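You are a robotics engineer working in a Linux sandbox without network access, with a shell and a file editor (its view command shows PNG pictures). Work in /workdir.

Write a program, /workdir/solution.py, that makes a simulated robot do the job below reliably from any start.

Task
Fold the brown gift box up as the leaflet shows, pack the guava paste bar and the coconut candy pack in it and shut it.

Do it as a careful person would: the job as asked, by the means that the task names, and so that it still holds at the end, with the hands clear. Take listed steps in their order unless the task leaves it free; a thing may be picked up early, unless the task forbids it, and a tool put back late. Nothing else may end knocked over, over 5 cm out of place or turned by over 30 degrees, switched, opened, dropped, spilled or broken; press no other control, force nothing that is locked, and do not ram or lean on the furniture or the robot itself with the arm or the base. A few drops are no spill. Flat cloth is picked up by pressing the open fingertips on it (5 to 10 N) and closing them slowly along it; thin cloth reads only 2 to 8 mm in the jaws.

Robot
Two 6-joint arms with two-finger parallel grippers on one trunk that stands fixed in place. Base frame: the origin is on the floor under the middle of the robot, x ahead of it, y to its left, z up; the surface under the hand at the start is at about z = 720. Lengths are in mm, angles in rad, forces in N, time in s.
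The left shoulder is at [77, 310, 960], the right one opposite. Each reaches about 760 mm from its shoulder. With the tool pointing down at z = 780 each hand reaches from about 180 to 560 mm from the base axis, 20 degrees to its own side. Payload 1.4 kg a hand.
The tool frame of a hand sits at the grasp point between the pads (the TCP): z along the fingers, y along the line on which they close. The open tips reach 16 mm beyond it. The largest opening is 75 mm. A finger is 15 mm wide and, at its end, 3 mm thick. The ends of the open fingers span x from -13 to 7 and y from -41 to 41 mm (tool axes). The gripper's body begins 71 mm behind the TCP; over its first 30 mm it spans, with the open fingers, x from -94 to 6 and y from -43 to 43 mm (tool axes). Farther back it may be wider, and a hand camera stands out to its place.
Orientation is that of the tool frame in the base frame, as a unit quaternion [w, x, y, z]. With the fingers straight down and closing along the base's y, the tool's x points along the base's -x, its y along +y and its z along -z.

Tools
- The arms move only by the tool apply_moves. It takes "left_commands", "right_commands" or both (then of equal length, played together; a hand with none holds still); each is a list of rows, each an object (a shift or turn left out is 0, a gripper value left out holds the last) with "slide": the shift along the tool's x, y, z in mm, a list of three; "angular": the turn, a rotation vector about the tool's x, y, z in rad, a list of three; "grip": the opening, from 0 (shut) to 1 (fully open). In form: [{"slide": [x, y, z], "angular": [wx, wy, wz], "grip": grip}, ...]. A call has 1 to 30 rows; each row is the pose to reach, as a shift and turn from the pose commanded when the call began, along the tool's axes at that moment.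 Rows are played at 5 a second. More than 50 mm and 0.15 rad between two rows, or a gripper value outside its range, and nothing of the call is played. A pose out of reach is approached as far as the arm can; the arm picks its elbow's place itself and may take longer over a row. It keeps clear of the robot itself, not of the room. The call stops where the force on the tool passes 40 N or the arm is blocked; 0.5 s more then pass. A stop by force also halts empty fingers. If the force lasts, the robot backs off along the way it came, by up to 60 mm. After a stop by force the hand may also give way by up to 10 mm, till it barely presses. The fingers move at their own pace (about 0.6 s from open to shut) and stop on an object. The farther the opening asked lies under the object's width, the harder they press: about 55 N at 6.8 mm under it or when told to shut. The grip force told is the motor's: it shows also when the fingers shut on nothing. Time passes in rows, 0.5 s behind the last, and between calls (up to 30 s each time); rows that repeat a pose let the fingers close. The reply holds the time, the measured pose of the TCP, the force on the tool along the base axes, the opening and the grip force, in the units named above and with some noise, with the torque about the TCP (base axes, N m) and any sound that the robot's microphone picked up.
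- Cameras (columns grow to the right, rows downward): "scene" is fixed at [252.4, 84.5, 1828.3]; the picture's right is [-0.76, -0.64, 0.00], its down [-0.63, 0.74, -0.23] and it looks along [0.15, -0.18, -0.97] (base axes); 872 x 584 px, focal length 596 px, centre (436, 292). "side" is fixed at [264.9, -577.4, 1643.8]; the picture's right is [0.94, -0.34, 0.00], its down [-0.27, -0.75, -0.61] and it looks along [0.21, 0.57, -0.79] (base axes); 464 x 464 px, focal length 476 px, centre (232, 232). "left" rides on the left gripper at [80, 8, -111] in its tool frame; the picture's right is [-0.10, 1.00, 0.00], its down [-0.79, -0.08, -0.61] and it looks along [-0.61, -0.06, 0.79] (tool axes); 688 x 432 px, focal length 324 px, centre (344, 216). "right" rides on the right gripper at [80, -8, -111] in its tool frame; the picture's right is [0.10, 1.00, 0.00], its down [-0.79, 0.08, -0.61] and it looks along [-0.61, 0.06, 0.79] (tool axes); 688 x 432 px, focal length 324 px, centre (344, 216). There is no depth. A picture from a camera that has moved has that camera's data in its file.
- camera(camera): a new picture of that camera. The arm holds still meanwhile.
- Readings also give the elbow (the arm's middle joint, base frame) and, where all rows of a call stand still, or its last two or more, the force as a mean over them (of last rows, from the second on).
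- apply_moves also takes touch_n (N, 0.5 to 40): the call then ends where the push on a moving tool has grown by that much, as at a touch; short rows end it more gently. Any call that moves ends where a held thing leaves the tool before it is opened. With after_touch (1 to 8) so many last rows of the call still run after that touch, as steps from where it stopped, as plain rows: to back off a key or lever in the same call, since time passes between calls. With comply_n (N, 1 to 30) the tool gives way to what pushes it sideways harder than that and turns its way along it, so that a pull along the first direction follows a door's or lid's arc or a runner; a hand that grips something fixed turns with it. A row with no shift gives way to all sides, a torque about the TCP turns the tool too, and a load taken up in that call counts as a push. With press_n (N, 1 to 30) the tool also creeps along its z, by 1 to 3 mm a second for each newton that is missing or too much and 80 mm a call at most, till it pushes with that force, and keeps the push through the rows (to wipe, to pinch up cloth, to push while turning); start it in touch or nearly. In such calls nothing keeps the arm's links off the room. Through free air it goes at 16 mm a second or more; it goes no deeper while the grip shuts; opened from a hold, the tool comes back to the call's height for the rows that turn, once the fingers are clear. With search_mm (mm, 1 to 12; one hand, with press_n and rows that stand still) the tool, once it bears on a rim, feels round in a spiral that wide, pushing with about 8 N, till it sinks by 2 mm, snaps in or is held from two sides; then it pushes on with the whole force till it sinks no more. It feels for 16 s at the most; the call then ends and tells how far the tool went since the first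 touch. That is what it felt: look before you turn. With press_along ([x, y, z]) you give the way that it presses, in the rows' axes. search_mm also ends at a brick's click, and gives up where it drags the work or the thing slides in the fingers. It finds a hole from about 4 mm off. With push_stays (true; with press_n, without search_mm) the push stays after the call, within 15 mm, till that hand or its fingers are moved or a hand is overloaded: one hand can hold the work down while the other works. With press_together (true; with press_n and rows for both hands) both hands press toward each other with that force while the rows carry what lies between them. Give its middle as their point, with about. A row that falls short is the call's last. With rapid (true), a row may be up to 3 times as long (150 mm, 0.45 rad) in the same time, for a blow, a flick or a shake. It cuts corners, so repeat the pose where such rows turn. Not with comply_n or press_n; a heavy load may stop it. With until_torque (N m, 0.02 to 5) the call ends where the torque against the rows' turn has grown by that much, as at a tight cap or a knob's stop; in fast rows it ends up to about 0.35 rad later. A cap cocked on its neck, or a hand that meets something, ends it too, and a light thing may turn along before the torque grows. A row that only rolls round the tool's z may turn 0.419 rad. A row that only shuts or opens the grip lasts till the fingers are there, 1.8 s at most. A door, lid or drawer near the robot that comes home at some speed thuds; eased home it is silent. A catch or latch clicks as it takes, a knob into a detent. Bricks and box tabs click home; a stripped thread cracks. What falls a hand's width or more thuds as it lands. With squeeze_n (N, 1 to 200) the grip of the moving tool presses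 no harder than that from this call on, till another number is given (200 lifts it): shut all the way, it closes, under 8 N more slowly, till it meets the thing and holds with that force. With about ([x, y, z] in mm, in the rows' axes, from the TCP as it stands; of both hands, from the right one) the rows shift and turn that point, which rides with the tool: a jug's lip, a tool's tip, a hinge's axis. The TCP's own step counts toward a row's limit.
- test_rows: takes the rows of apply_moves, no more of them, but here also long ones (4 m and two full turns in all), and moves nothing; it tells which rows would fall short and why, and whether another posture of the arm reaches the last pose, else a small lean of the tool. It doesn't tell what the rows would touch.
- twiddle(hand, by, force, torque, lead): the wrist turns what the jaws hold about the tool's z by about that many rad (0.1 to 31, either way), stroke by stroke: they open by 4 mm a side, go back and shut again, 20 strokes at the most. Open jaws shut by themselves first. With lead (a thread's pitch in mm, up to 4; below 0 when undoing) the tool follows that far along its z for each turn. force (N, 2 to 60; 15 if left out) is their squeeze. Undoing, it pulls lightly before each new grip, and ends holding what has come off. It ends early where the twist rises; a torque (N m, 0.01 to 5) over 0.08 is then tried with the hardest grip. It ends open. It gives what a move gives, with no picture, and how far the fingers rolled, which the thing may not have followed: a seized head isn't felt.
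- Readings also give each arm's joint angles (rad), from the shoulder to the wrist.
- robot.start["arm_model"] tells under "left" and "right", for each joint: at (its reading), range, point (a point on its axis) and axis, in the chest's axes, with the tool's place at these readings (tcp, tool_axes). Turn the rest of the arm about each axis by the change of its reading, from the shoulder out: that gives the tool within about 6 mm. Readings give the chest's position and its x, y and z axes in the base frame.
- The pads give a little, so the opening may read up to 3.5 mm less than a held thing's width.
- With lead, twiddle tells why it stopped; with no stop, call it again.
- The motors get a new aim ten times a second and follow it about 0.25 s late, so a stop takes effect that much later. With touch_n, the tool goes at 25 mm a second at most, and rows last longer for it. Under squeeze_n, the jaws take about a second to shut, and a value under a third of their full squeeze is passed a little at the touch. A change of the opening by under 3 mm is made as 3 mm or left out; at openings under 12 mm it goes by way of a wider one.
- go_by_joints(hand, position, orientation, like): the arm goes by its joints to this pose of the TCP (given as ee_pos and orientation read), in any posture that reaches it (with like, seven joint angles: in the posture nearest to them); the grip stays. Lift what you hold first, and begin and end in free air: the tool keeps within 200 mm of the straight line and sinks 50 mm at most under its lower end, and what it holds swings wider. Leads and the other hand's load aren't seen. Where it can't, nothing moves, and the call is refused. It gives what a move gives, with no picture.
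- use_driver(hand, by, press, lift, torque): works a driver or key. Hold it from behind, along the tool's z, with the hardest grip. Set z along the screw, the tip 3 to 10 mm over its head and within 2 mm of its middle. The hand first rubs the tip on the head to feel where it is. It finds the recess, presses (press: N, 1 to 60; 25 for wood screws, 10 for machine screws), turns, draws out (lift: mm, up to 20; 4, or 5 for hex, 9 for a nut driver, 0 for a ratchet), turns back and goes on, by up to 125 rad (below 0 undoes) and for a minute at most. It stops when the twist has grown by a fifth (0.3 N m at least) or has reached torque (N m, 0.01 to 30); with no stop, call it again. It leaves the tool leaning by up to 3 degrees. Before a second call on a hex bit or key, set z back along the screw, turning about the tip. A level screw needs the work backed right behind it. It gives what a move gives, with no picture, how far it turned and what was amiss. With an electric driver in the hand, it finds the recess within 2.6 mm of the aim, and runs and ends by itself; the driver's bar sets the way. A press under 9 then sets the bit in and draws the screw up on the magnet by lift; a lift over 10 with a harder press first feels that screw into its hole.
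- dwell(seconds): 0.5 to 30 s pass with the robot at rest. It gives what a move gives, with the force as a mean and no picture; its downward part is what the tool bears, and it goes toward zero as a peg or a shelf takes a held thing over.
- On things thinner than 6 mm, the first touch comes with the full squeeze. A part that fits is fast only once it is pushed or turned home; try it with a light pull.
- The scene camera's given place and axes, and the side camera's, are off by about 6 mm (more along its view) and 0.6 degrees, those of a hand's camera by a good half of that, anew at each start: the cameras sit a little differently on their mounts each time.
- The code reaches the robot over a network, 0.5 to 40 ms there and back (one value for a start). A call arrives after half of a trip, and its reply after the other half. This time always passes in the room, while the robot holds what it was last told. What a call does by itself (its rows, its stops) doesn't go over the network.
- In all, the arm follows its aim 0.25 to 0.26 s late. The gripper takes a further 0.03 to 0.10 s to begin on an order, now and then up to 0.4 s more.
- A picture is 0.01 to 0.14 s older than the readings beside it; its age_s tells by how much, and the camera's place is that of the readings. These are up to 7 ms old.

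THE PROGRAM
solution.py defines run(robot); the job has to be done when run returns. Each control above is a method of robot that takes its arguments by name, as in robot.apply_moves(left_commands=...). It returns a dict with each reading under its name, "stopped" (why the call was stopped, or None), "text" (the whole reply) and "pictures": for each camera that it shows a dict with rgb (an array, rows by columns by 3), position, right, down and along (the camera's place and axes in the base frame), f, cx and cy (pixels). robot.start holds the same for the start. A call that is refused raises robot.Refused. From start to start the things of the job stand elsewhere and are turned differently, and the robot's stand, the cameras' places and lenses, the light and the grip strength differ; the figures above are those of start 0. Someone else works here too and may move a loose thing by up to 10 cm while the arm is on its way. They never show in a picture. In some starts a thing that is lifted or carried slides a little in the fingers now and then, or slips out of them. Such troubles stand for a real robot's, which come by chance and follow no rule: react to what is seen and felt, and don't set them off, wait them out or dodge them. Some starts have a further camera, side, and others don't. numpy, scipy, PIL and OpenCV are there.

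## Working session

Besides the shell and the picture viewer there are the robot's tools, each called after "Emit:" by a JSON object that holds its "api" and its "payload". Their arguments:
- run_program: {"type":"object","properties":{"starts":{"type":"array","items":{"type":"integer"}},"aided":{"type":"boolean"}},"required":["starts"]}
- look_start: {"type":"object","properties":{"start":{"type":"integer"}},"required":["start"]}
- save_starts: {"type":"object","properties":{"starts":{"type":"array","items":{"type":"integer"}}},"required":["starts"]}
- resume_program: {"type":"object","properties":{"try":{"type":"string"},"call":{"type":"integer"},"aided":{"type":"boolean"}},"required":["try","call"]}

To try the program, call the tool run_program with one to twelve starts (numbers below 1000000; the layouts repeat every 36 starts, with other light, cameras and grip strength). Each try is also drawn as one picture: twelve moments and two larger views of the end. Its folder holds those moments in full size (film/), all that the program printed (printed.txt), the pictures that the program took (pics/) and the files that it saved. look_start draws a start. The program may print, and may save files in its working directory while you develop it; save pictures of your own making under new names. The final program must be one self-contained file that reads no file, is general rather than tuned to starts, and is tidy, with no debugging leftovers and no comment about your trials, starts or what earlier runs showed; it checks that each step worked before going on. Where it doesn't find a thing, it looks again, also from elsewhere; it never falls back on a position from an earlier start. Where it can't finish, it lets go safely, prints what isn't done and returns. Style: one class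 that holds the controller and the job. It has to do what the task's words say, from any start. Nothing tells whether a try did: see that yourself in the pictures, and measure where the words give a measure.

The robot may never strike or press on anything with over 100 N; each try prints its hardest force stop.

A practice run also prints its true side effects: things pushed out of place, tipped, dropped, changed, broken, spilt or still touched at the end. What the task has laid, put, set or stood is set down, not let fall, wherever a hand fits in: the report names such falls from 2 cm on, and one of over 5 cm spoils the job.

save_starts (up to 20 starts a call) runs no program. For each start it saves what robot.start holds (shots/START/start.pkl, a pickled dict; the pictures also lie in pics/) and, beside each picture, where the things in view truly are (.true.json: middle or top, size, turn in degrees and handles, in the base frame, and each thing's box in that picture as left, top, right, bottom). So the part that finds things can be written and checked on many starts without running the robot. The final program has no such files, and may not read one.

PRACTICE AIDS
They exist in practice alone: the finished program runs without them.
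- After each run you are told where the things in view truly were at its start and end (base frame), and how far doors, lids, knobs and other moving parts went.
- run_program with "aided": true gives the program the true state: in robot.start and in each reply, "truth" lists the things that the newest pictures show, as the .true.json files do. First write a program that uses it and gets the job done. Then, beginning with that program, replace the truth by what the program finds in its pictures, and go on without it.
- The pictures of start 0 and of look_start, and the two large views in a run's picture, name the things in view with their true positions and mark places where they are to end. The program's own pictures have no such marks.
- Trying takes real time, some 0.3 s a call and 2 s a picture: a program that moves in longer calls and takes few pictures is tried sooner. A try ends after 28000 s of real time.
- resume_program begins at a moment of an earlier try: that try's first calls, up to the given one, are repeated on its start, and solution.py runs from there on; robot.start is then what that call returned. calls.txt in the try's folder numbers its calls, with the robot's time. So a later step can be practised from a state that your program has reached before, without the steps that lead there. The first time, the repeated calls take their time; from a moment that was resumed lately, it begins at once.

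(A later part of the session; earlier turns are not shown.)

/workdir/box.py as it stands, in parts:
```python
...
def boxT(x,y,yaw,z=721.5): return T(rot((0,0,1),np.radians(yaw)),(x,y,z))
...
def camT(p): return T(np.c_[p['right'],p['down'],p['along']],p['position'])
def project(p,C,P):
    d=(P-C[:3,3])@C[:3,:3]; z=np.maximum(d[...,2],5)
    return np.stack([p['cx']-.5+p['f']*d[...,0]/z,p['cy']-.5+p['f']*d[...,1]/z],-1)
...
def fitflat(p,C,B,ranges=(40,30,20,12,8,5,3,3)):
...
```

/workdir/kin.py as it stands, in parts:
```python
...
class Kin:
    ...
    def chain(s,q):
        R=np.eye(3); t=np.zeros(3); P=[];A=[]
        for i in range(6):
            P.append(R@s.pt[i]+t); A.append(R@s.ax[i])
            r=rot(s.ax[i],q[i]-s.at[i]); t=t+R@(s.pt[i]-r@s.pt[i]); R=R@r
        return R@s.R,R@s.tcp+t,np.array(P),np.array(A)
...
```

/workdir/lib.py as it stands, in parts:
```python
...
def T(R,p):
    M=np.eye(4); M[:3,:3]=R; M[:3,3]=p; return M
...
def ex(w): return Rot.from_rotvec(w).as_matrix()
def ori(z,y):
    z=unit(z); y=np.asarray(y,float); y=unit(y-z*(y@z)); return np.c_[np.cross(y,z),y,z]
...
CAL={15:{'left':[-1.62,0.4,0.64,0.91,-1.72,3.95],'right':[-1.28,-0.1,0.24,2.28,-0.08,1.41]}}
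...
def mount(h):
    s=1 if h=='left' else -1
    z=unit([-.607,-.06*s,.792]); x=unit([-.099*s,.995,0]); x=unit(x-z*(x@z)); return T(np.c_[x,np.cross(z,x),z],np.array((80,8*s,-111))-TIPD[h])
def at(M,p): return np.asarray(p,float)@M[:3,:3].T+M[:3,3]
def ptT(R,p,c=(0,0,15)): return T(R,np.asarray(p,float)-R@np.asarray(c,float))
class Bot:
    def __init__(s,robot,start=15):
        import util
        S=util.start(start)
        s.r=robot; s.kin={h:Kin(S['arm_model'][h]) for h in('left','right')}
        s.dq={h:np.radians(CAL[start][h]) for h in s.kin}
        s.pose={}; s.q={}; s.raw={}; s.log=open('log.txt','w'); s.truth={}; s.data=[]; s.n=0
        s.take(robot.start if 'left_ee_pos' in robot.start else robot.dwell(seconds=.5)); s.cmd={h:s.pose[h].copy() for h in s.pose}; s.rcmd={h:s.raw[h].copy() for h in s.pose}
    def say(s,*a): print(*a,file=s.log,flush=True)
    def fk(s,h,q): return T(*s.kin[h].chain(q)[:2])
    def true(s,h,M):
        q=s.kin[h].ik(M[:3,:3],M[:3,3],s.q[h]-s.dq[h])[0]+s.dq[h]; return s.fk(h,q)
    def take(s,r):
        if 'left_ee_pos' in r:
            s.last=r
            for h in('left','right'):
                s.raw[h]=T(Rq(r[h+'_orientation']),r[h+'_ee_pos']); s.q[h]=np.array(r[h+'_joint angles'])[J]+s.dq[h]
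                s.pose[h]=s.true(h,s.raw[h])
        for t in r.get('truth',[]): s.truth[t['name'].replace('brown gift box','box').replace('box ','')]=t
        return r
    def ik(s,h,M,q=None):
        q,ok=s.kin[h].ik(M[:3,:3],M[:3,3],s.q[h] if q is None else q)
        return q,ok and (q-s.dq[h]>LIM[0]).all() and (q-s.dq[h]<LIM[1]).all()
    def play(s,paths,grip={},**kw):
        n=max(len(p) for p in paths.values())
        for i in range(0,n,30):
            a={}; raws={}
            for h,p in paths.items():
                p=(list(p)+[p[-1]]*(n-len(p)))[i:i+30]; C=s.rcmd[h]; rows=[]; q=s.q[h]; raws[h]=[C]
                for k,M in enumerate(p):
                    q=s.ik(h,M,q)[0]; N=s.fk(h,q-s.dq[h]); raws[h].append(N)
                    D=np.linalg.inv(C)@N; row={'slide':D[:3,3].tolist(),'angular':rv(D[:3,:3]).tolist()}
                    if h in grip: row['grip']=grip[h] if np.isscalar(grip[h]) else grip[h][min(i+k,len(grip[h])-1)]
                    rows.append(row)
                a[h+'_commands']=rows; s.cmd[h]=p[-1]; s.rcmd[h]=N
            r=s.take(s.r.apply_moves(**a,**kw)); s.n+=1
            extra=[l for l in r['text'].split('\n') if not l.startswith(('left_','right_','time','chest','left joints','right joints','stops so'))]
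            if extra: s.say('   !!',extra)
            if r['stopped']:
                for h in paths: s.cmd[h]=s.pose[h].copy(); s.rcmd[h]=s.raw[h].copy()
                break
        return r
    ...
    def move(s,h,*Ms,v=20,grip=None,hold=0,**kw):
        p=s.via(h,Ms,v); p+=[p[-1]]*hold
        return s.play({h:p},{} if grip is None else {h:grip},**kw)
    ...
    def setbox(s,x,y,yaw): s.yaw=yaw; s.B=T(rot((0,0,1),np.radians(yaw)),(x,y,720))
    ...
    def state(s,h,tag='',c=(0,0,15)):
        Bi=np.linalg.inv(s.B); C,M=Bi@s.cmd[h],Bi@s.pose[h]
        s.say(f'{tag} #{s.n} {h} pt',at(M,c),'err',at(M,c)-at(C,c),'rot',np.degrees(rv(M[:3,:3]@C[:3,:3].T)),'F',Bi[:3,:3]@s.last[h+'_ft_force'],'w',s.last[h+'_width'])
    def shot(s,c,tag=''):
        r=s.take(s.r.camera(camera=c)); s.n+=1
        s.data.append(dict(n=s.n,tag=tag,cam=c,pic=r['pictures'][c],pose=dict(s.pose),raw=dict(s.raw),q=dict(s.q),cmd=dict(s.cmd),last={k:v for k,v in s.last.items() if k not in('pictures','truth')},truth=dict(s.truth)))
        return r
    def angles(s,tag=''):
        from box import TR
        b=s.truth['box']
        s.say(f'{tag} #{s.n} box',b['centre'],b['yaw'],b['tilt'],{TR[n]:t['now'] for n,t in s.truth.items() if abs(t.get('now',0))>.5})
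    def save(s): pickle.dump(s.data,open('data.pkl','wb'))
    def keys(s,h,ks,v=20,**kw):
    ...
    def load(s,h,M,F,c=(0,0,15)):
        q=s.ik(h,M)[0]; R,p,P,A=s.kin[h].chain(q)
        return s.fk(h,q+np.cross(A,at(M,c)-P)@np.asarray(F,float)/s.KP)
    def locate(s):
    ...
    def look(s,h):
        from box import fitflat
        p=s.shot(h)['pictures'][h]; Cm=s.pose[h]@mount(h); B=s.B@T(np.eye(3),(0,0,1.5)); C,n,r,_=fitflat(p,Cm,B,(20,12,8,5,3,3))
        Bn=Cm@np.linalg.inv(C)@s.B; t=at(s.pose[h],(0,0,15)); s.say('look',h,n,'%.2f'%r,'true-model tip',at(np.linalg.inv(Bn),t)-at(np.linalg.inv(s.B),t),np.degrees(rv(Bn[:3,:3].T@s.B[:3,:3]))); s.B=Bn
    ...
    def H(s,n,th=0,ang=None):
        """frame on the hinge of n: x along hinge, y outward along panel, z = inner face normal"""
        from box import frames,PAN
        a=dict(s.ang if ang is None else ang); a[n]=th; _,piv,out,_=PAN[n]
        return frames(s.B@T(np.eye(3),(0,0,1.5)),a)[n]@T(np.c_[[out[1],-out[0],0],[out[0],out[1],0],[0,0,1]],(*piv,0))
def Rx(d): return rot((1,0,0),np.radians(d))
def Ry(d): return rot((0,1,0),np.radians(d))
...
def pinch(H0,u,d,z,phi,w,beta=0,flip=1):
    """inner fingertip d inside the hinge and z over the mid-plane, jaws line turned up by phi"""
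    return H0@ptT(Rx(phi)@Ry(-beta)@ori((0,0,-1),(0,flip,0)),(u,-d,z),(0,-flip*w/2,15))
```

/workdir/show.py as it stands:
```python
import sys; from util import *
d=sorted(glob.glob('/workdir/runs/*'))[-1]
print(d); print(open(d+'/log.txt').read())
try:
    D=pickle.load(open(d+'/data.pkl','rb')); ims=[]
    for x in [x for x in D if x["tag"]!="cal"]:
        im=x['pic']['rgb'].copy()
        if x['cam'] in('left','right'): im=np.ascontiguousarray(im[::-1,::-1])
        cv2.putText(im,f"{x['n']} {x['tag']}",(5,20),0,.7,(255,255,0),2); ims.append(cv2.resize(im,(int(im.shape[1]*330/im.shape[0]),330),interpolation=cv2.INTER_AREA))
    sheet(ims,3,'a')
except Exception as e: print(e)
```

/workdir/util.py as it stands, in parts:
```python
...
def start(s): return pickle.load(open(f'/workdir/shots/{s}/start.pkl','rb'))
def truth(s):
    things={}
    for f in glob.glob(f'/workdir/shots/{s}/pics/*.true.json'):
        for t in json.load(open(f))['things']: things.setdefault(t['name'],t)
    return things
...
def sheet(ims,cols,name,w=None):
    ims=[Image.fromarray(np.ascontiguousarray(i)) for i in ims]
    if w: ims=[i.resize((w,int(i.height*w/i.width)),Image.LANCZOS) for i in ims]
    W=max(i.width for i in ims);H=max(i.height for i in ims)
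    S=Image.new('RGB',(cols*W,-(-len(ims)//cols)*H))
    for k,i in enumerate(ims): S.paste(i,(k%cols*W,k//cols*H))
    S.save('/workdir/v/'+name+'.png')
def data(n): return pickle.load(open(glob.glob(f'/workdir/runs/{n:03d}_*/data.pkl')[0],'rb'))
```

```bash
cd /workdir; cat > t.py <<'E'
from util import *; from box import *; from lib import *
D=data(16); B=boxT(361,-76,-96.3); out=[]
for d in D:
    if d['tag']!='cal': continue
    h=d['cam']; Cm=d['pose'][h]@mount(h); C,n,res,sd=fitflat(d['pic'],Cm,B,(30,20,12,8,5,3,3,3))
    d=dict(d); d['given']=camT(d.pop('pic')); out.append((d,C,n,res,sd))
pickle.dump(out,open('v/cal16.pkl','wb')); print([(n,round(r,2),round(sd.max(),1)) for d,C,n,r,sd in out][::6])
E
python3 t.py | sed 's/np.float64//g'
cat > cal4.py <<'E'
from util import *; from box import *; from lib import *
from scipy.optimize import least_squares
np.set_printoptions(precision=2)
out=pickle.load(open('v/cal16.pkl','rb')); S=start(15)
MASS=[0,1.47,.98,.47,.4,.7]
def grav(k,q):
    R,p,P,A=k.chain(q)
    com=[P[0],(P[1]+P[2])/2,(P[2]+P[3])/2,(P[3]+P[4])/2,(P[4]+P[5])/2,p-R@[44,0,95]]
    return np.array([sum(MASS[j]*9.81e-3*A[i]@np.cross(com[j]-P[i],[0,0,-1]) for j in range(i,6)) for i in range(6)])
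def build(h):
    k=Kin(S['arm_model'][h]); rows=[]; prev=None
    for d,C,n,res,sd in out:
        if d['cam']!=h: continue
        M=d['raw'][h]; q=k.ik(M[:3,:3],M[:3,3],d['q'][h])[0]; dirn=np.sign(q-prev) if prev is not None else 0*q; prev=q
        if res>.4 or n<70: continue
        Tt=C@np.linalg.inv(mount(h)); q2=q+np.radians(CAL[15][h]); R,p,P,A=k.chain(q2); M=T(R,p); t=at(M,(0,0,15))
        e=np.r_[at(Tt,(0,0,15))-t,rv(Tt[:3,:3]@R.T)*170]
        Jq=np.vstack([np.cross(A,t-P).T,170*A.T])*np.pi/180
        def six(o,Rr=np.eye(3)): return np.block([[Rr,np.cross(Rr.T,t-o).T*np.pi/180],[np.zeros((3,3)),Rr*170*np.pi/180]])
        g=grav(k,q)
        F=dict(o=(Jq,3),m=(six(t,R),[.3]*3+[.4]*3),g=(Jq*g,1),b=(Jq*np.tanh(g/.05),1),d=(Jq*dirn,1),s=(Jq*(q-[.5,.5,1.6,.3,1.4,-.4]),2),h=(np.c_[Jq*np.sin(q),Jq*np.cos(q)],2),H=(np.c_[Jq*np.sin(2*q),Jq*np.cos(2*q)],1),
               w=(six(P[0]),[5]*3+[1]*3),x=(six(np.array([361,-76,720.])),[.5,.5,.3,.03,.03,.3]))
        for j in range(1,6): F[str(j)]=(six(P[j],k.chain(np.r_[q2[:j],k.at[j:]])[0]),[3]*3+[1]*3)
        rows.append((e,F,q))
    return rows
def solve(rows,mode):
    A=np.array([np.hstack([F[c][0]*F[c][1] for c in mode]) for e,F,q in rows]); E=np.array([r[0] for r in rows]); sc=np.concatenate([np.ones(rows[0][1][c][0].shape[1])*rows[0][1][c][1] for c in mode])
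    def f(i): a=A[i].reshape(-1,A.shape[2]); return np.linalg.solve(a.T@a+.5*np.eye(a.shape[1]),a.T@E[i].ravel())
    n=len(rows); r=np.array([E[i]-A[i]@f(np.arange(n)!=i) for i in range(n)]); return r,f(np.arange(n))*sc
if __name__=='__main__':
  for h in('left','right'):
    rows=build(h); print(h,len(rows),np.sqrt((np.array([r[0] for r in rows])**2).mean(0)))
    for mode in('omx','omxg','omxb','omxd','omxs','omxh','omxH','omxw','omxw12345','omxgdh','omxgdhHw12345'):
        r,x=solve(rows,mode); print('%14s'%mode,np.sqrt((r**2).mean(0)),x[18:] if len(x)<31 and len(x)>18 else '')
E
python3 cal4.py
```

```text
[(np.int64(148), (0.26), (0.8)), (np.int64(108), (0.44), (0.4)), (np.int64(63), (0.2), (7.3)), (np.int64(89), (0.16), (1.2)), (np.int64(90), (0.08), (9.6)), (np.int64(48), (0.11), (15.9)), (np.int64(254), (0.24), (0.7)), (np.int64(267), (0.24), (0.4)), (np.int64(98), (0.3), (1.9)), (np.int64(111), (0.14), (1.2)), (np.int64(115), (0.29), (0.7)), (np.int64(161), (0.18), (0.5)), (np.int64(222), (0.35), (0.4)), (np.int64(201), (0.21), (0.4)), (np.int64(209), (0.22), (0.4)), (np.int64(165), (0.32), (0.6)), (np.int64(183), (0.27), (0.5))]
left 39 [6.75 4.49 2.27 1.42 1.98 1.61]
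           omx [1.96 1.8  1.68 1.17 1.1  0.63] 
          omxg [1.33 1.5  1.74 0.91 1.11 0.62] [ 0.    0.1   0.2   0.59  1.09 -0.01]
          omxb [1.56 1.73 1.72 1.   1.17 0.61] [ 0.   -0.04  0.03  0.3   0.16 -0.06]
          omxd [1.97 1.59 1.66 1.14 1.19 0.58] [-0.14 -0.   -0.06 -0.15 -0.07 -0.04]
          omxs [1.42 1.01 1.92 0.91 0.94 0.69] [-0.72 -0.27 -0.9  -1.3  -0.5  -0.09]
          omxh [1.37 1.04 1.85 0.96 1.03 0.71] [-0.69 -1.33 -0.63 -0.    1.87 -0.07  0.34 -2.13  1.1   1.68  0.63 -0.17]
          omxH [1.37 1.03 1.83 0.96 1.04 0.72] [-0.27 -0.65  0.55  0.45  0.35 -0.03  0.32 -0.34 -0.01  0.62 -0.57 -0.09]
          omxw [1.93 1.33 1.46 1.14 0.99 0.7 ] [ 7.52  0.93 -2.12  0.6  -0.78 -0.08]
     omxw12345 [1.21 0.9  1.59 0.95 1.04 0.68] 
        omxgdh [1.22 1.09 1.88 0.97 0.94 0.67] 
 omxgdhHw12345 [1.23 0.81 1.63 0.95 0.92 0.66] 
right 48 [8.2  6.63 2.92 1.49 1.32 5.06]
           omx [1.49 2.02 1.1  1.12 0.9  0.62] 
          omxg [1.   2.   1.15 0.96 0.74 0.62] [ 0.    0.01  0.18  0.6   0.67 -0.  ]
          omxb [1.29 2.02 1.07 1.09 0.78 0.62] [ 0.    0.04 -0.03  0.28  0.08 -0.08]
          omxd [1.49 1.83 1.13 1.06 0.89 0.65] [-0.13 -0.03 -0.08 -0.11 -0.09 -0.01]
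          omxs [1.07 1.51 1.21 1.09 0.74 0.98] [-1.04 -0.97 -0.73 -0.71 -0.41 -0.05]
          omxh [1.11 1.59 1.23 1.15 0.77 1.02] [-1.15 -1.06  0.07 -0.62 -0.16 -0.01  0.14  0.17  0.77  0.59  0.44 -0.09]
          omxH [1.23 1.68 1.23 1.15 0.84 0.98] [-0.45 -0.33  0.35 -0.24  0.25  0.    0.41  0.33 -0.14  0.41  0.05 -0.04]
          omxw [1.37 1.53 0.85 1.25 0.86 0.61] [10.98 -0.91 -4.67 -0.27 -0.82  0.11]
     omxw12345 [0.85 1.14 0.67 1.03 0.89 0.59] 
        omxgdh [0.92 1.53 1.3  1.11 0.79 1.05] 
 omxgdhHw12345 [0.77 1.   0.81 0.91 0.75 0.68] 
```

```bash
cd /workdir; cat > t.py <<'E'
from cal4 import *
for h in('left','right'):
    rows=build(h)
    for mode in('omx','omxgd'):
        r,x=solve(rows,mode); print(h,mode,x[:6]+CAL[15][h],'m',x[6:12],'x',x[12:18],x[18:])
    print(np.array([np.r_[q,e] for e,F,q in rows])[::3].round(1))
E
python3 t.py
```

```text
left omx [-1.6   0.09  1.18  0.22 -2.24  3.89] m [-1.35  0.37 -1.3  -0.27 -0.05 -0.5 ] x [ 2.11 -2.13 -0.15  0.18 -0.11 -0.95] []
left omxgd [-1.58 -0.98  0.25  0.37 -2.17  3.99] m [-1.14  0.32  0.21 -0.13  0.01 -0.44] x [ 2.31 -2.38 -0.25  0.14 -0.08 -0.96] [ 0.    0.08  0.2   0.59  0.6  -0.   -0.14  0.   -0.02 -0.07 -0.06 -0.06]
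[[ 0.5  0.5  1.6  0.9  1.6  0.7  3.1 -2.9 -1.3 -1.3 -2.7 -1.7]
 [ 0.9  0.8  1.6  0.8  1.5  0.8  4.2  0.3  0.2  0.  -0.5 -1.1]
 [ 0.6  0.4  2.   0.8  1.8  0.2 10.3 -3.6  1.8 -3.2  0.8 -2.6]
 [ 0.8  0.7  1.8  0.6  1.2 -0.3  5.4 -0.6  2.2  1.  -2.3 -0.3]
 [ 0.9  0.8  1.4  1.1  1.6 -0.9  3.2 -3.6 -0.6 -1.2 -0.8 -1.3]
 [ 0.5  0.7  1.6  1.   1.8 -0.9  5.4 -6.1  0.4 -2.4 -2.5 -1.1]
 [ 0.7  0.2  2.1  0.9  1.7 -1.3  5.6 -4.7  0.9 -1.5 -1.1 -0.4]
 [ 0.4 -0.2  2.3  1.3  1.7 -1.5  8.8 -6.8 -5.7 -2.8 -4.  -0.6]
 [ 0.4  0.6  1.7  0.7  1.  -1.   3.3 -5.6  3.6  0.3 -0.7 -1.9]
 [-0.1  0.3  1.8  1.2  1.1 -1.7  9.5 -6.5  4.1  0.6 -2.4 -1.6]
 [ 0.7  0.1  2.4  0.3  1.3 -0.7  5.  -3.2  0.9 -0.5 -0.6 -1.9]
 [-0.1  0.5  1.9  1.4  1.1 -0.5 12.  -4.1 -0.8  1.2 -3.5 -1.3]
 [ 0.   0.2  2.2  0.6  1.4  0.6  8.4 -2.4  3.1 -1.9 -1.2 -1.7]]
right omx [-1.33  0.35 -0.05  2.23 -0.5   1.34] m [-0.81  0.24  0.03 -0.24 -0.13 -0.32] x [ 5.34  3.28 -0.91 -0.11 -0.09  1.32] []
right omxgd [-1.31  0.29 -0.89  2.11 -0.5   1.25] m [-0.85  0.19  0.84 -0.26 -0.12 -0.26] x [ 5.13  3.15 -0.59 -0.12 -0.08  1.27] [ 0.   -0.01  0.18  0.58  0.38 -0.   -0.13  0.   -0.02 -0.01 -0.08 -0.02]
[[ 0.3  0.6  1.6  1.1  1.6  0.2  8.8  7.3 -3.1  2.2 -2.1  4.7]
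 [ 0.9  0.7  1.5  0.8  1.5  0.2  3.7  1.4 -4.5 -1.1  0.5  5.4]
 [ 0.6  0.5  1.9  0.7  1.4 -0.1  6.6  3.9 -3.3  0.7 -0.3  5. ]
 [ 0.6  0.4  2.2  0.5  1.5 -0.   9.2  2.9 -2.8  1.8  0.2  5. ]
 [ 0.7 -0.   2.4  0.6  1.9 -0.6 11.2  2.9 -3.3  3.5  2.   4.9]
 [ 0.3  0.4  2.   0.7  1.5 -1.   9.3  6.7 -1.5  1.1  0.6  4.4]
 [ 0.8  0.6  1.6  0.9  1.6 -1.4  5.2  4.2 -3.9  1.1  1.5  3.8]
 [ 0.4  0.5  1.8  0.6  1.6 -1.6  6.5 10.7 -1.4 -1.3  1.3  5. ]
 [ 0.5  0.8  1.3  1.1  1.6 -1.1  4.6  7.8 -2.2  0.2  0.8  4.9]
 [ 0.3  0.8  1.3  1.1  1.6 -0.8  9.4  8.7 -2.8  1.9  0.9  4.8]
 [ 0.3  0.8  1.5  0.7  1.5 -0.6  7.5  9.1 -0.9  0.7  0.9  5.1]
 [ 0.7  0.5  1.9  0.6  1.7 -0.5  6.9  4.7 -3.1  0.6  0.9  4.6]
 [ 0.8  0.6  2.1 -0.3  1.7 -0.3  3.6  4.9 -4.3 -1.8  1.   6.7]
 [ 0.4  0.3  2.5 -0.3  1.9 -1.6 10.4  8.5 -2.2 -0.   1.5  5.4]
 [ 0.4  1.1  0.9  1.2  1.3 -1.9  4.   7.8 -3.   0.1  1.1  5. ]
 [ 0.1  0.8  1.6  1.3  1.2 -1.7 12.7  8.  -2.5  1.6 -1.   5.2]]
```

```bash
cd /workdir; python3 - <<'E'
s=open('cal4.py').read()
s=s.replace("        for j in range(1,6): F[str(j)]","""        v=C[:3,3]-[361,-76,721]; dist=(C[2,3]-721)/-C[2,2]
        F['k']=(np.r_[v/100,0,0,0][:,None],3); F['f']=(np.r_[C[:3,2]*dist/100,0,0,0][:,None],3); F['t']=(six(t)[:,:3],10); F['M']=(six(t,R),[5]*3+[.4]*3)
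        for j in range(1,6): F[str(j)]""")
open('cal4.py','w').write(s)
E
cat > t.py <<'E'
from cal4 import *
for h in('left','right'):
    rows=build(h)
    for mode in('omxgd','omxgdk','omxgdf','omxgdt','omxgdw','omxgdtk','omxgdtf','omxgdtM','omxgdts','omxgdw12345'):
        r,x=solve(rows,mode); print(h,'%12s'%mode,np.sqrt((r**2).mean(0)),(x[:6]+CAL[15][h]).round(1),x[30:40])
E
python3 t.py
```

```text
left        omxgd [1.28 1.42 1.77 0.97 1.16 0.55] [-1.6 -1.   0.2  0.4 -2.2  4. ] []
left       omxgdk [1.19 0.9  1.88 0.92 1.01 0.53] [-1.7 -1.1  0.4  1.2 -2.   4.1] [-1.39]
left       omxgdf [1.29 1.36 1.83 0.95 1.18 0.54] [-1.6 -1.   0.2  0.6 -2.1  4. ] [0.45]
left       omxgdt [1.35 1.26 1.7  0.93 1.23 0.53] [-0.7 -2.1  1.   0.9 -2.1  4. ] [ 9.87  1.04 -3.51]
left       omxgdw [1.35 1.03 1.44 0.86 1.14 0.55] [-0.9 -0.9  0.3  0.7 -2.6  3.9] [ 7.99  0.64 -2.21  0.51 -0.67 -0.08]
left      omxgdtk [1.18 0.93 1.86 0.91 1.05 0.53] [-0.7 -1.5  0.5  1.6 -2.   4.1] [ 6.75  5.31 -2.49 -1.37]
left      omxgdtf [1.34 1.22 1.75 0.93 1.24 0.53] [-0.7 -2.1  0.9  0.9 -2.1  4. ] [ 9.56  1.2  -3.23  0.26]
left      omxgdtM [1.36 1.25 1.71 0.94 1.23 0.53] [-0.7 -2.3  1.2  0.8 -2.1  4.4] [10.1   1.06 -4.26 -1.54  0.69 -0.97 -0.04 -0.03 -0.01]
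left      omxgdts [1.23 0.98 1.79 0.91 1.02 0.54] [-0.8  2.4 -1.6  2.7 -2.   4.1] [ 8.53  0.57 -4.17 -0.24  3.18 -0.8  -2.29  0.1  -0.09]
left  omxgdw12345 [1.19 0.77 1.56 0.9  0.97 0.57] [-0.6 -0.8  0.4  1.2 -2.2  4.1] [ 7.9  -0.17 -4.92  0.62 -0.45 -0.12 -2.65 -1.4   1.77  0.29]
right        omxgd [1.04 1.86 1.18 1.   0.74 0.65] [-1.3  0.3 -0.9  2.1 -0.5  1.3] []
right       omxgdk [0.95 1.27 1.18 1.05 0.68 0.63] [-1.4  0.3 -0.7  2.4 -0.5  1. ] [-1.61]
right       omxgdf [1.02 2.07 1.18 1.   0.74 0.65] [-1.3  0.3 -0.9  2.1 -0.5  1.3] [-0.06]
right       omxgdt [0.94 1.33 1.25 0.85 0.89 0.65] [-0.1 -2.2  0.4  2.6 -0.5  1.3] [13.67 -1.12 -6.62]
right       omxgdw [0.92 1.1  0.86 0.91 0.83 0.68] [-0.3 -1.   0.   2.6 -0.8  1.2] [12.05 -0.19 -6.31 -0.2  -0.99  0.1 ]
right      omxgdtk [0.82 1.09 1.21 0.94 0.71 0.64] [-0.1 -1.1  0.1  2.5 -0.5  1.2] [12.08 -2.93 -2.87 -1.12]
right      omxgdtf [0.94 1.29 1.25 0.85 0.9  0.64] [-0.1 -2.2  0.4  2.7 -0.5  1.3] [13.76 -1.02 -6.7  -0.09]
right      omxgdtM [0.95 1.34 1.25 0.85 0.89 0.65] [-0.1 -2.2  0.4  2.6 -0.5  1. ] [13.65 -1.22 -6.54 -0.93  0.56  0.07 -0.14 -0.06 -0.01]
right      omxgdts [0.8  1.16 1.2  0.93 0.82 0.69] [-0.1  0.3  1.   1.8 -0.5  1.3] [13.69 -1.02 -3.02 -0.22  0.53 -0.74 -0.06 -0.2   0.01]
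right  omxgdw12345 [0.78 1.02 0.69 0.88 0.73 0.61] [ 0.1 -0.5 -0.3  2.4 -0.5  1.5] [15.03  0.84 -3.49 -0.53 -0.47  0.15  3.15 -1.44  1.25 -0.31]
```

```bash
cd /workdir; cat > t.py <<'E'
from cal4 import *
res={}
for h in('left','right'):
    rows=build(h); k=Kin(S['arm_model'][h])
    for e,F,q in rows: e-=F['g'][0]@[0,.05,.19,.6,.5,0]
    r,x=solve(rows,'owm'); print(np.sqrt((r**2).mean(0)),x)
    Rw=ex(np.radians(x[9:12])); p0=k.chain(rows[0][2])[2][0]
    res[h]=((x[:6]+CAL[15][h]),T(Rw,p0-Rw@p0+x[6:9]),x[15:18])
pickle.dump(res,open('v/cal15.pkl','wb'))
E
python3 t.py
python3 - <<'E'
s=open('lib.py').read()
s=s.replace("""        s.dq={h:np.radians(CAL[start][h]) for h in s.kin}""","""        c=pickle.load(open('/workdir/v/cal15.pkl','rb')); s.kin0={h:Kin(S['arm_model'][h]) for h in c}
        s.dq={h:np.radians(c[h][0]) for h in c}
        for h,k in s.kin.items(): W=c[h][1]; k.pt=at(W,k.pt); k.ax=k.ax@W[:3,:3].T; k.tcp=at(W,k.tcp); k.R=W[:3,:3]@k.R""")
s=s.replace("""        q=s.kin[h].ik(M[:3,:3],M[:3,3],s.q[h]-s.dq[h])[0]+s.dq[h]; return s.fk(h,q)""","""        q=s.kin0[h].ik(M[:3,:3],M[:3,3],s.q[h]-s.dq[h])[0]; return s.fk(h,q+s.dq[h]+s.sag(h,q))
    def sag(s,h,q):
        R,p,P,A=s.kin0[h].chain(q); m=np.array([0,1.47,.98,.47,.4,.7])*9.81e-3
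        com=np.array([P[0],*((P[1:5]+P[2:6])/2),p-R@[44,0,95]])
        return np.radians([0,.05,.19,.6,.5,0])*[A[i]@np.cross(m[i:]@(com[i:]-P[i]),[0,0,-1]) for i in range(6)]""")
s=s.replace("N=s.fk(h,q-s.dq[h]);","N=T(*s.kin0[h].chain(q-s.dq[h]-s.sag(h,q-s.dq[h]))[:2]);")
open('lib.py','w').write(s)
E
cat > solution.py <<'E'
import sys; sys.path.insert(0,'/workdir')
from lib import *
def run(robot):
    b=Bot(robot); b.setbox(361,-76,-96.3); P=b.P
    b.move('left',P((-200,0,120),0,30),v=40)
    b.shot('scene','cal'); b.locate()
    def st(t,h='right'):
        Hi=np.linalg.inv(b.H('front',0)); w=b.last[h+'_width']; M=Hi@b.pose[h]
        b.say(t,at(M,(0,-w/2,15)),at(M,(0,w/2,15)),'F',Hi[:3,:3]@b.last[h+'_ft_force'],'w',w,'g',b.last[h+'_grasp_force'],'ang',b.truth['front wall']['now'])
    def Q(z,phi,w=75,F=0,share=0,d=10,g=None): return b.load('right',pinch(b.H('front',0),-30,d,z,phi,w,3+max(phi-15,0)*.4,1),(0,0,-F),(0,-w/2+share*w,15)),g or w
    b.move('right',Q(60,-3)[0],Q(20,-3)[0],grip=1,v=30,hold=2); b.look('right'); st('a')
    b.keys('right',[Q(10,-2.5),(*Q(1,-2.5),4)],v=5); st('a'); b.keys('right',[(*Q(1,-2.5,F=14,share=.3),5)]); st('b')
    b.keys('right',[(*Q(1,-2.5,70,17,.2,g=45),10)],squeeze_n=6); st('d'); b.shot('right','d')
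    for p in(0,8,15,18,21,24,27,30,35,40,45):
        w=b.last['right_width']; b.keys('right',[(*Q(1,p,w,20,0,d=w-61,g=45),2)]); st(f'p{p}'); b.shot('right',f'p{p}')
    b.keys('right',[(b.cmd['right'],75,3)],squeeze_n=200); st('open')
    b.move('right',Q(2,45)[0],Q(40,45)[0],Q(70,20)[0],v=15); b.angles('free')
    b.save()
E
cat > t.py <<'E'
from util import *; from lib import *; from box import *
import sys
D=data(int(sys.argv[1])); ims=[]
for d in D[2:]:
    p=d['pic']; w=d['last']['right_width']; k=4
    im=cv2.resize(p['rgb'],None,fx=k,fy=k,interpolation=cv2.INTER_CUBIC); im=np.clip((im/255.)**.6*255,0,255).astype(np.uint8)
    u=((project(p,mount('right'),np.array([[0,w/2,15]]))[0]+.5)*k).astype(int); c=np.ascontiguousarray(im[u[1]-130:u[1]+130,u[0]-130:u[0]+130][::-1,::-1])
    cv2.putText(c,d['tag'],(5,20),0,.7,(255,255,0),2); ims.append(c)
sheet(ims,6,'b')
E
```

```text
[1.45 1.17 1.39 0.91 1.03 0.66] [ 0.88 -0.99 -0.19 -0.44 -0.87 -0.01  9.45  1.63 -1.22  0.53 -0.71 -0.1  -1.08  0.34 -0.32 -0.02 -0.05 -0.47]
[0.97 1.43 0.83 0.94 0.8  0.61] [ 1.11 -0.49 -0.58  0.09 -0.69 -0.03 12.71 -1.38 -5.2  -0.29 -0.79  0.12 -0.53  0.25 -0.21 -0.41 -0.18 -0.34]
```

Emit:
{"api": "run_program", "payload": {"starts": [15], "aided": true}}

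```text
start 15: the program ran to its end; ended at 31 s after 32 calls; force stops 0; side effects: none; picture: runs/017_start15/film.png
truly, at the start (base frame, mm): brown gift box middle [361.0, -76.0, 721.0], turned -96.0 degrees; guava paste bar middle [310.0, 324.0, 730.0], turned -55.0 degrees; brown gift box inside top [365.0, -77.0, 723.0], turned -96.0 degrees; coconut candy pack middle [317.0, -425.0, 729.0], turned -29.0 degrees; brown gift box left wall top middle [378.0, 78.0, 721.0], turned to -0.0 degrees (shut 90.0, open 0.0); brown gift box left front ear middle [292.0, 40.0, 721.0], turned to -0.0 degrees (shut 90.0, open 0.0); brown gift box left inner wall middle [382.0, 111.0, 721.0], turned to -0.0 degrees (shut 90.0, open 0.0); brown gift box left outer wall middle [374.0, 43.0, 721.0], turned to -0.0 degrees (shut 90.0, open 0.0); brown gift box right outer wall middle [347.0, -195.0, 721.0], turned to -0.0 degrees (shut 90.0, open 0.0); brown gift box right wall top middle [343.0, -230.0, 721.0], turned to -0.0 degrees (shut 90.0, open 0.0); brown gift box right inner wall middle [340.0, -264.0, 721.0], turned to -0.0 degrees (shut 90.0, open 0.0); brown gift box left back ear middle [454.0, 22.0, 721.0], turned to 0.0 degrees (shut 90.0, open 0.0); brown gift box right front ear middle [268.0, -174.0, 721.0], turned to -0.0 degrees (shut 90.0, open 0.0); brown gift box right back ear middle [430.0, -192.0, 721.0], turned to 0.0 degrees (shut 90.0, open 0.0); brown gift box front wall middle [279.0, -67.0, 721.0], turned to 0.0 degrees (shut 90.0, open 0.0); brown gift box back wall middle [443.0, -85.0, 721.0], turned to -0.0 degrees (shut 90.0, open 0.0)
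truly, at the end (base frame, mm): brown gift box middle [367.0, -74.0, 722.0], turned -97.0 degrees; guava paste bar middle [310.0, 324.0, 730.0], turned -55.0 degrees; brown gift box inside top [371.0, -74.0, 723.0], turned -97.0 degrees; coconut candy pack middle [317.0, -425.0, 729.0], turned -29.0 degrees; brown gift box front wall middle [285.0, -65.0, 725.0], turned to 5.7 degrees (shut 90.0, open 0.0); brown gift box right front ear middle [274.0, -172.0, 724.0], turned to 0.0 degrees (shut 90.0, open 0.0); brown gift box left inner wall middle [389.0, 114.0, 722.0], turned to 0.0 degrees (shut 90.0, open 0.0); brown gift box left wall top middle [385.0, 80.0, 722.0], turned to 0.0 degrees (shut 90.0, open 0.0); brown gift box right outer wall middle [354.0, -193.0, 722.0], turned to 0.0 degrees (shut 90.0, open 0.0); brown gift box left outer wall middle [381.0, 45.0, 722.0], turned to -0.0 degrees (shut 90.0, open 0.0); brown gift box left front ear middle [299.0, 42.0, 724.0], turned to 0.0 degrees (shut 90.0, open 0.0); brown gift box right wall top middle [350.0, -228.0, 722.0], turned to -0.0 degrees (shut 90.0, open 0.0); brown gift box left back ear middle [461.0, 23.0, 722.0], turned to 0.0 degrees (shut 90.0, open 0.0); brown gift box back wall middle [450.0, -84.0, 722.0], turned to -0.0 degrees (shut 90.0, open 0.0); brown gift box right inner wall middle [346.0, -262.0, 722.0], turned to -0.0 degrees (shut 90.0, open 0.0); brown gift box right back ear middle [436.0, -190.0, 722.0], turned to 0.0 degrees (shut 90.0, open 0.0)
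truly, parts that move: brown gift box left wall top turns from 90 (shut) to 0 (open) degrees: -0 at the start, -0 to -0 on the way, 0 at the end; brown gift box left front ear turns from 90 (shut) to 0 (open) degrees: -0 at the start, -0 to -0 on the way, 0 at the end; brown gift box left inner wall turns from 90 (shut) to 0 (open) degrees: -0 at the start, -0 to -0 on the way, 0 at the end; brown gift box left outer wall turns from 90 (shut) to 0 (open) degrees: -0 at the start, -0 to -0 on the way, -0 at the end; brown gift box right outer wall turns from 90 (shut) to 0 (open) degrees: -0 at the start, -0 to -0 on the way, 0 at the end; brown gift box right wall top turns from 90 (shut) to 0 (open) degrees: -0 at the start, -0 to -0 on the way, -0 at the end; brown gift box right inner wall turns from 90 (shut) to 0 (open) degrees: -0 at the start, -0 to -0 on the way, -0 at the end; brown gift box left back ear turns from 90 (shut) to 0 (open) degrees: 0 at the start, 0 to 0 on the way, 0 at the end
```

```bash
cd /workdir; python3 show.py | cut -c1-200; python3 t.py 17
```

```text
/workdir/runs/017_start15
look right 88 0.17 true-model tip [ 1.8 -0.9 -1. ] [-0.6  0.9  0. ]
a [-31.3 -10.4  20.5] [-30.9  64.5  17.2] F [-0.   0.2  1.3] w 75.0 g 0.1 ang 0.0
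a [-29.5 -10.9   3.3] [-29.5  64.1  -0.1] F [-0.7  0.7  1. ] w 75.0 g 0.1 ang 0.0
b [-29.9  -7.   -1.4] [-30.   67.8  -3.2] F [ 0.4 -1.5 12.7] w 74.8 g 0.1 ang 0.0
d [-30.8  -5.1  -1.8] [-30.8  64.9  -3.5] F [ 1.7  1.6 16.3] w 70.0 g 5.3 ang 0.0
p0 [-30.8  -4.6  -2.2] [-30.7  65.4  -1.3] F [-1.8  0.6 17.7] w 70.0 g 4.8 ang 2.4
p8 [-30.6  -1.7  -1.4] [-30.6  62.4   8. ] F [ 2.6 -0.4 17.7] w 64.8 g 7.6 ang 10.1
p15 [-30.7  -2.5  -1.5] [-30.9  60.1  14.2] F [-0.2  2.8 17. ] w 64.5 g 6.1 ang 16.2
p18 [-30.7  -2.6  -1.4] [-31.1  58.9  17.8] F [-2.5  4.2 18.7] w 64.5 g 4.9 ang 19.6
p21 [-31.   -3.1  -1.5] [-31.4  57.3  20.2] F [-0.8  1.9 19.3] w 64.2 g 4.3 ang 22.2
p24 [-29.8   0.5  -0.8] [-30.3  48.5  19.6] F [ 2.6 -3.  16. ] w 52.2 g 0.0 ang 6.2
p27 [-29.9   1.6  -1.2] [-30.4  42.9  17.1] F [-1.1  0.6 17.1] w 45.2 g 0.2 ang 6.1
p30 [-29.6   1.1  -1.5] [-30.2  41.5  18.3] F [ 1.1 -2.5 18.2] w 45.0 g 0.1 ang 5.7
p35 [-30.    0.7  -1.6] [-31.   39.4  21.4] F [-2.4  1.1 19.3] w 45.0 g 0.0 ang 5.7
p40 [-30.3  -0.1  -1.9] [-31.   36.3  24.2] F [-1.8  3.1 22.1] w 44.8 g 0.0 ang 5.7
p45 [-30.   -0.4  -2.1] [-31.   33.8  26.8] F [-1.1 -0.6 20.4] w 44.8 g 0.0 ang 5.7
open [-30.5  -1.3  -2.4] [-30.8  52.3  47.9] F [-0.  -1.6 23.7] w 73.5 g 0.2 ang 5.7
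free #32 box [367.0, -74.0, 722.0] -97.0 0 {'front': 5.7}
```

View /workdir/v/b.png

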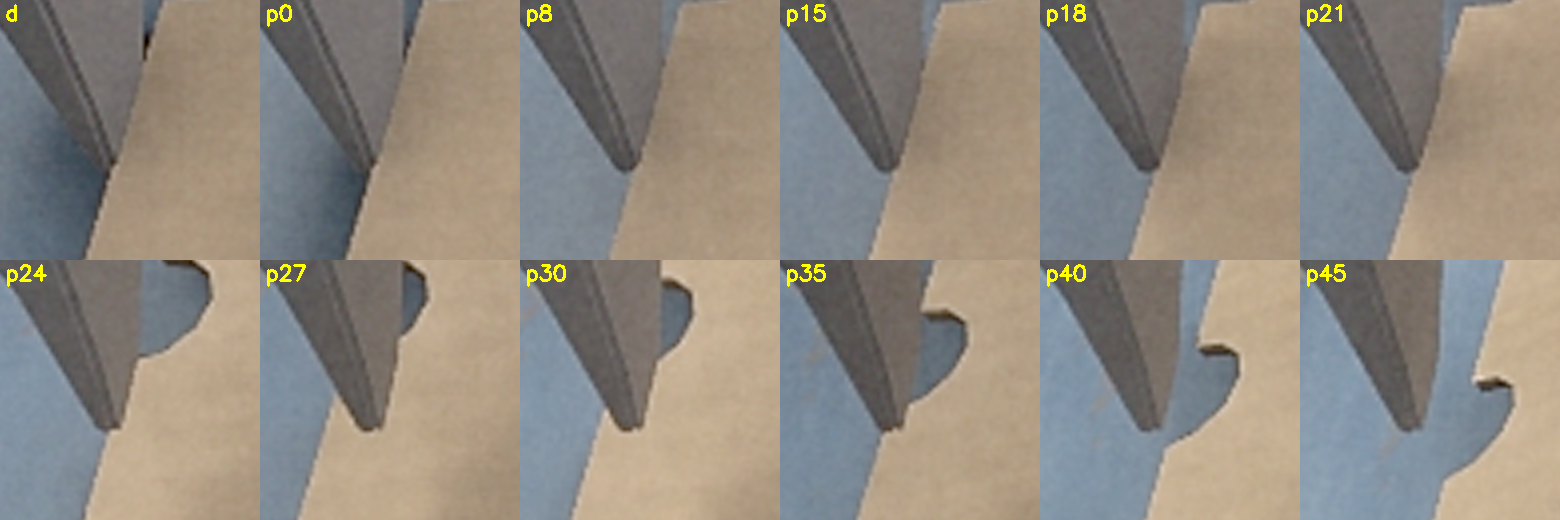

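```bash
cd /workdir; cat > solution.py <<'E'
import sys; sys.path.insert(0,'/workdir')
from lib import *
def run(robot):
    b=Bot(robot); b.setbox(361,-76,-96.3); P=b.P
    b.move('left',P((-200,0,120),0,30),v=40)
    b.shot('scene','cal'); b.locate()
    def st(t,h='right'):
        Hi=np.linalg.inv(b.H('front',0)); w=b.last[h+'_width']; M=Hi@b.pose[h]
        b.say(t,at(M,(0,-w/2,15)),at(M,(0,w/2,15)),'F',Hi[:3,:3]@b.last[h+'_ft_force'],'w',w,'g',b.last[h+'_grasp_force'],'ang',b.truth['front wall']['now'])
    def Q(z,phi,w=75,F=0,share=0,d=10,g=None): return b.load('right',pinch(b.H('front',0),-30,d,z,phi,w,3+max(phi-15,0)*.4,1),(0,0,-F),(0,-w/2+share*w,15)),g or w
    b.move('right',Q(60,-3)[0],Q(20,-3)[0],grip=1,v=30,hold=2); b.look('right'); st('a')
    b.keys('right',[Q(10,-2.5),(*Q(1,-2.5),4)],v=5); st('a'); b.keys('right',[(*Q(1,-2.5,F=16,share=.25),5)]); st('b')
    b.keys('right',[Q(1,-2.5,w,16,.25,d=min(10,w-60)) for w in(72,69,66,63,60,57,57)]); st('d'); b.shot('right','d')
    for p in(0,8,15,21,27,35,42,50,56):
        b.keys('right',[(*Q(1+3*np.sin(np.radians(p)),p,58,21,0,d=-3,g=57),2)]); st(f'p{p}'); b.shot('right',f'p{p}')
    b.keys('right',[(b.cmd['right'],75,3)]); st('open')
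    b.move('right',Q(2,56,d=3)[0],Q(30,56,d=10)[0],Q(90,45,d=10)[0],Q(110,20)[0],v=15); b.angles('free')
    b.save()
E
```

```text
(no output)
```

Emit:
{"api": "run_program", "payload": {"starts": [15], "aided": true}}

```text
start 15: the program ran to its end; ended at 29 s after 28 calls; force stops 0; side effects: none; picture: runs/018_start15/film.png
truly, at the start (base frame, mm): brown gift box middle [361.0, -76.0, 721.0], turned -96.0 degrees; guava paste bar middle [310.0, 324.0, 730.0], turned -55.0 degrees; brown gift box inside top [365.0, -77.0, 723.0], turned -96.0 degrees; coconut candy pack middle [317.0, -425.0, 729.0], turned -29.0 degrees; brown gift box left wall top middle [378.0, 78.0, 721.0], turned to -0.0 degrees (shut 90.0, open 0.0); brown gift box left front ear middle [292.0, 40.0, 721.0], turned to -0.0 degrees (shut 90.0, open 0.0); brown gift box left inner wall middle [382.0, 111.0, 721.0], turned to -0.0 degrees (shut 90.0, open 0.0); brown gift box left outer wall middle [374.0, 43.0, 721.0], turned to -0.0 degrees (shut 90.0, open 0.0); brown gift box right outer wall middle [347.0, -195.0, 721.0], turned to -0.0 degrees (shut 90.0, open 0.0); brown gift box right wall top middle [343.0, -230.0, 721.0], turned to -0.0 degrees (shut 90.0, open 0.0); brown gift box right inner wall middle [340.0, -264.0, 721.0], turned to -0.0 degrees (shut 90.0, open 0.0); brown gift box left back ear middle [454.0, 22.0, 721.0], turned to 0.0 degrees (shut 90.0, open 0.0); brown gift box right front ear middle [268.0, -174.0, 721.0], turned to -0.0 degrees (shut 90.0, open 0.0); brown gift box right back ear middle [430.0, -192.0, 721.0], turned to 0.0 degrees (shut 90.0, open 0.0); brown gift box front wall middle [279.0, -67.0, 721.0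], turned to 0.0 degrees (shut 90.0, open 0.0); brown gift box back wall middle [443.0, -85.0, 721.0], turned to -0.0 degrees (shut 90.0, open 0.0)
truly, at the end (base frame, mm): brown gift box middle [361.0, -76.0, 722.0], turned -97.0 degrees; guava paste bar middle [310.0, 324.0, 730.0], turned -55.0 degrees; brown gift box inside top [365.0, -76.0, 723.0], turned -97.0 degrees; coconut candy pack middle [317.0, -425.0, 729.0], turned -29.0 degrees; brown gift box front wall middle [282.0, -67.0, 734.0], turned to 23.2 degrees (shut 90.0, open 0.0); brown gift box left inner wall middle [383.0, 112.0, 722.0], turned to -0.0 degrees (shut 90.0, open 0.0); brown gift box left wall top middle [379.0, 78.0, 722.0], turned to -0.0 degrees (shut 90.0, open 0.0); brown gift box right front ear middle [271.0, -174.0, 733.0], turned to 0.0 degrees (shut 90.0, open 0.0); brown gift box left outer wall middle [375.0, 43.0, 722.0], turned to 0.0 degrees (shut 90.0, open 0.0); brown gift box left front ear middle [295.0, 40.0, 733.0], turned to 0.0 degrees (shut 90.0, open 0.0); brown gift box right outer wall middle [348.0, -195.0, 722.0], turned to 0.1 degrees (shut 90.0, open 0.0); brown gift box left back ear middle [455.0, 22.0, 722.0], turned to 0.0 degrees (shut 90.0, open 0.0); brown gift box right wall top middle [344.0, -230.0, 722.0], turned to -0.0 degrees (shut 90.0, open 0.0); brown gift box back wall middle [444.0, -85.0, 722.0], turned to -0.0 degrees (shut 90.0, open 0.0); brown gift box right back ear middle [430.0, -192.0, 722.0], turned to 0.0 degrees (shut 90.0, open 0.0); brown gift box right inner wall middle [340.0, -263.0, 722.0], turned to -0.0 degrees (shut 90.0, open 0.0)
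truly, parts that move: brown gift box left wall top turns from 90 (shut) to 0 (open) degrees: -0 at the start, -0 to -0 on the way, -0 at the end; brown gift box left front ear turns from 90 (shut) to 0 (open) degrees: -0 at the start, -0 to -0 on the way, 0 at the end; brown gift box left inner wall turns from 90 (shut) to 0 (open) degrees: -0 at the start, -0 to -0 on the way, -0 at the end; brown gift box left outer wall turns from 90 (shut) to 0 (open) degrees: -0 at the start, -0 to -0 on the way, 0 at the end; brown gift box right outer wall turns from 90 (shut) to 0 (open) degrees: -0 at the start, -0 to 0.1 on the way, 0.1 at the end; brown gift box right wall top turns from 90 (shut) to 0 (open) degrees: -0 at the start, -0 to -0 on the way, -0 at the end; brown gift box right inner wall turns from 90 (shut) to 0 (open) degrees: -0 at the start, -0 to -0 on the way, -0 at the end; brown gift box left back ear turns from 90 (shut) to 0 (open) degrees: 0 at the start, 0 to 0 on the way, 0 at the end
```

```bash
cd /workdir; python3 show.py | cut -c1-200; python3 t.py 18
```

```text
/workdir/runs/018_start15
look right 88 0.23 true-model tip [ 1.6 -1.  -0.9] [-0.6  0.9  0.1]
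a [-30.9  -9.8  20.7] [-30.6  65.1  17.3] F [-0.3  0.4  1.3] w 75.0 g 0.1 ang 0.0
a [-29.6  -9.1   2.7] [-29.5  65.8  -0.7] F [-1.7  1.2  1.7] w 75.0 g 0.1 ang 0.0
b [-29.5  -6.5  -1.5] [-29.6  68.3  -3.1] F [ 1.1 -1.9 16.1] w 74.8 g 0.1 ang 0.0
d [-29.2   4.3  -1.3] [-29.4  63.5  -3. ] F [ 2.3 -0.2 14.1] w 59.2 g 10.0 ang 0.1
p0 [-29.6   4.4  -2. ] [-29.8  63.6  -1.9] F [-1.6  0.4 17.9] w 59.2 g 9.8 ang 1.7
p8 [-29.7   2.9  -1.4] [-30.   61.7   6.1] F [ 0.2  2.9 18.9] w 59.2 g 9.7 ang 9.0
p15 [-29.7   2.   -1.2] [-30.2  59.2  13.3] F [-1.1  3.  18.8] w 59.0 g 9.9 ang 16.0
p21 [-29.8   1.2  -0.7] [-30.3  56.7  19.3] F [-1.8  2.6 18.6] w 59.0 g 9.4 ang 21.6
p27 [-30.3  -0.4  -0.6] [-30.9  52.9  24.8] F [-1.2  2.2 18.5] w 59.0 g 9.4 ang 27.4
p35 [-30.5  -1.7  -0.9] [-31.1  47.8  31.1] F [-1.7  4.4 20.8] w 59.0 g 9.2 ang 34.9
p42 [-31.   -3.3  -0.8] [-31.7  41.8  36.9] F [-1.1  1.7 20.8] w 58.8 g 14.8 ang 42.0
p50 [-30.9  -4.8  -1.8] [-31.7  35.4  41.1] F [ 0.1  0.2 20.8] w 58.8 g 15.0 ang 49.2
p56 [-30.8  -5.5  -2.1] [-31.8  30.1  44.7] F [-1.9  1.6 20.9] w 58.8 g 15.3 ang 55.1
open [-30.7  -5.8  -2.7] [-30.9  36.7  56.9] F [-0.7 -0.1 21.6] w 73.2 g 0.0 ang 23.2
free #28 box [361.0, -76.0, 722.0] -97.0 0 {'front': 23.2}
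```

```bash
cd /workdir; cat > solution.py <<'E'
import sys; sys.path.insert(0,'/workdir')
from lib import *
def run(robot):
    b=Bot(robot); b.setbox(361,-76,-96.3); P=b.P
    b.move('left',P((-200,0,120),0,30),v=40)
    b.shot('scene','cal'); b.locate()
    def Q(z,phi,w=75,F=0,share=0,d=10,g=None): return b.load('right',pinch(b.H('front',0),-30,d,z,phi,w,3+max(phi-15,0)*.4,1),(0,0,-F),(0,-w/2+share*w,15)),g or w
    b.move('right',Q(60,-3)[0],Q(20,-3)[0],grip=1,v=30,hold=2); b.look('right')
    b.keys('right',[Q(10,-2.5),(*Q(1,-2.5),4)],v=5); b.keys('right',[(*Q(1,-2.5,F=16,share=.25),5)])
    b.keys('right',[Q(1,-2.5,w,16,.25,d=min(10,w-60)) for w in(72,69,66,63,60,57,57)])
    b.keys('right',[(*Q(1+3*np.sin(np.radians(p)),p,58,21,0,d=-3,g=57),2) for p in(0,8,15,21,27,35,42,50,56)]); b.angles('peak')
    b.keys('right',[(b.cmd['right'],75,3)])
    b.move('right',Q(2,56,d=3)[0],Q(30,56,d=10)[0],Q(90,45,d=10)[0],Q(110,20)[0],v=15); b.angles('free')
    b.locate(); H=b.H('front',0)
    def U(y,z,phi): return H@ptT(Rx(phi)@Ry(-40)@ori((0,0,-1),(0,1,0)),(-60,y,z))
    def S(th):
        t=np.radians(th)
        if th<=90: return U(62.5*np.cos(t)+3,max(3,62.5*np.sin(t)-17),-15+max(0,th-40)*.3)
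        return U(45*np.cos(t)+4.5*np.sin(t),45*np.sin(t)-4.5*np.cos(t),0)
    b.move('right',U(75,90,-15),U(75,30,-15),grip=0)
    hold=lambda z,F=0: b.load('left',P((-75,38,z),0,35,c=(0,37.5,15))if 0 else P((-78,55,z),0,35),(0,0,-F))
    b.keys('left',[(hold(60),50),(hold(14),50)]); b.keys('left',[(hold(4),50,4),(hold(4,15),50,4)]); b.shot('left')
    b.move('right',U(70,4,-15),v=8); cur=23
    for top,wait in((70,0),(90,0),(90,20),(110,0),(135,0),(160,0),(178,0)):
        b.move('right',*[S(t) for t in np.linspace(cur,top,int((top-cur)/6)+2)],hold=2); b.state('right'); b.angles(f'top{top}')
        if wait: b.take(robot.dwell(seconds=wait)); b.angles('waited')
        if top in(90,135,178): b.shot('left',str(top))
        cur=.55*(top-13)-15
        b.move('right',*[S(t) for t in np.linspace(top,cur,int((top-cur)/10)+2)],hold=2); b.angles('  rel')
    b.take(robot.dwell(seconds=20)); b.angles('later'); b.shot('left'); b.shot('right')
    b.save()
E
```

```text
(no output)
```

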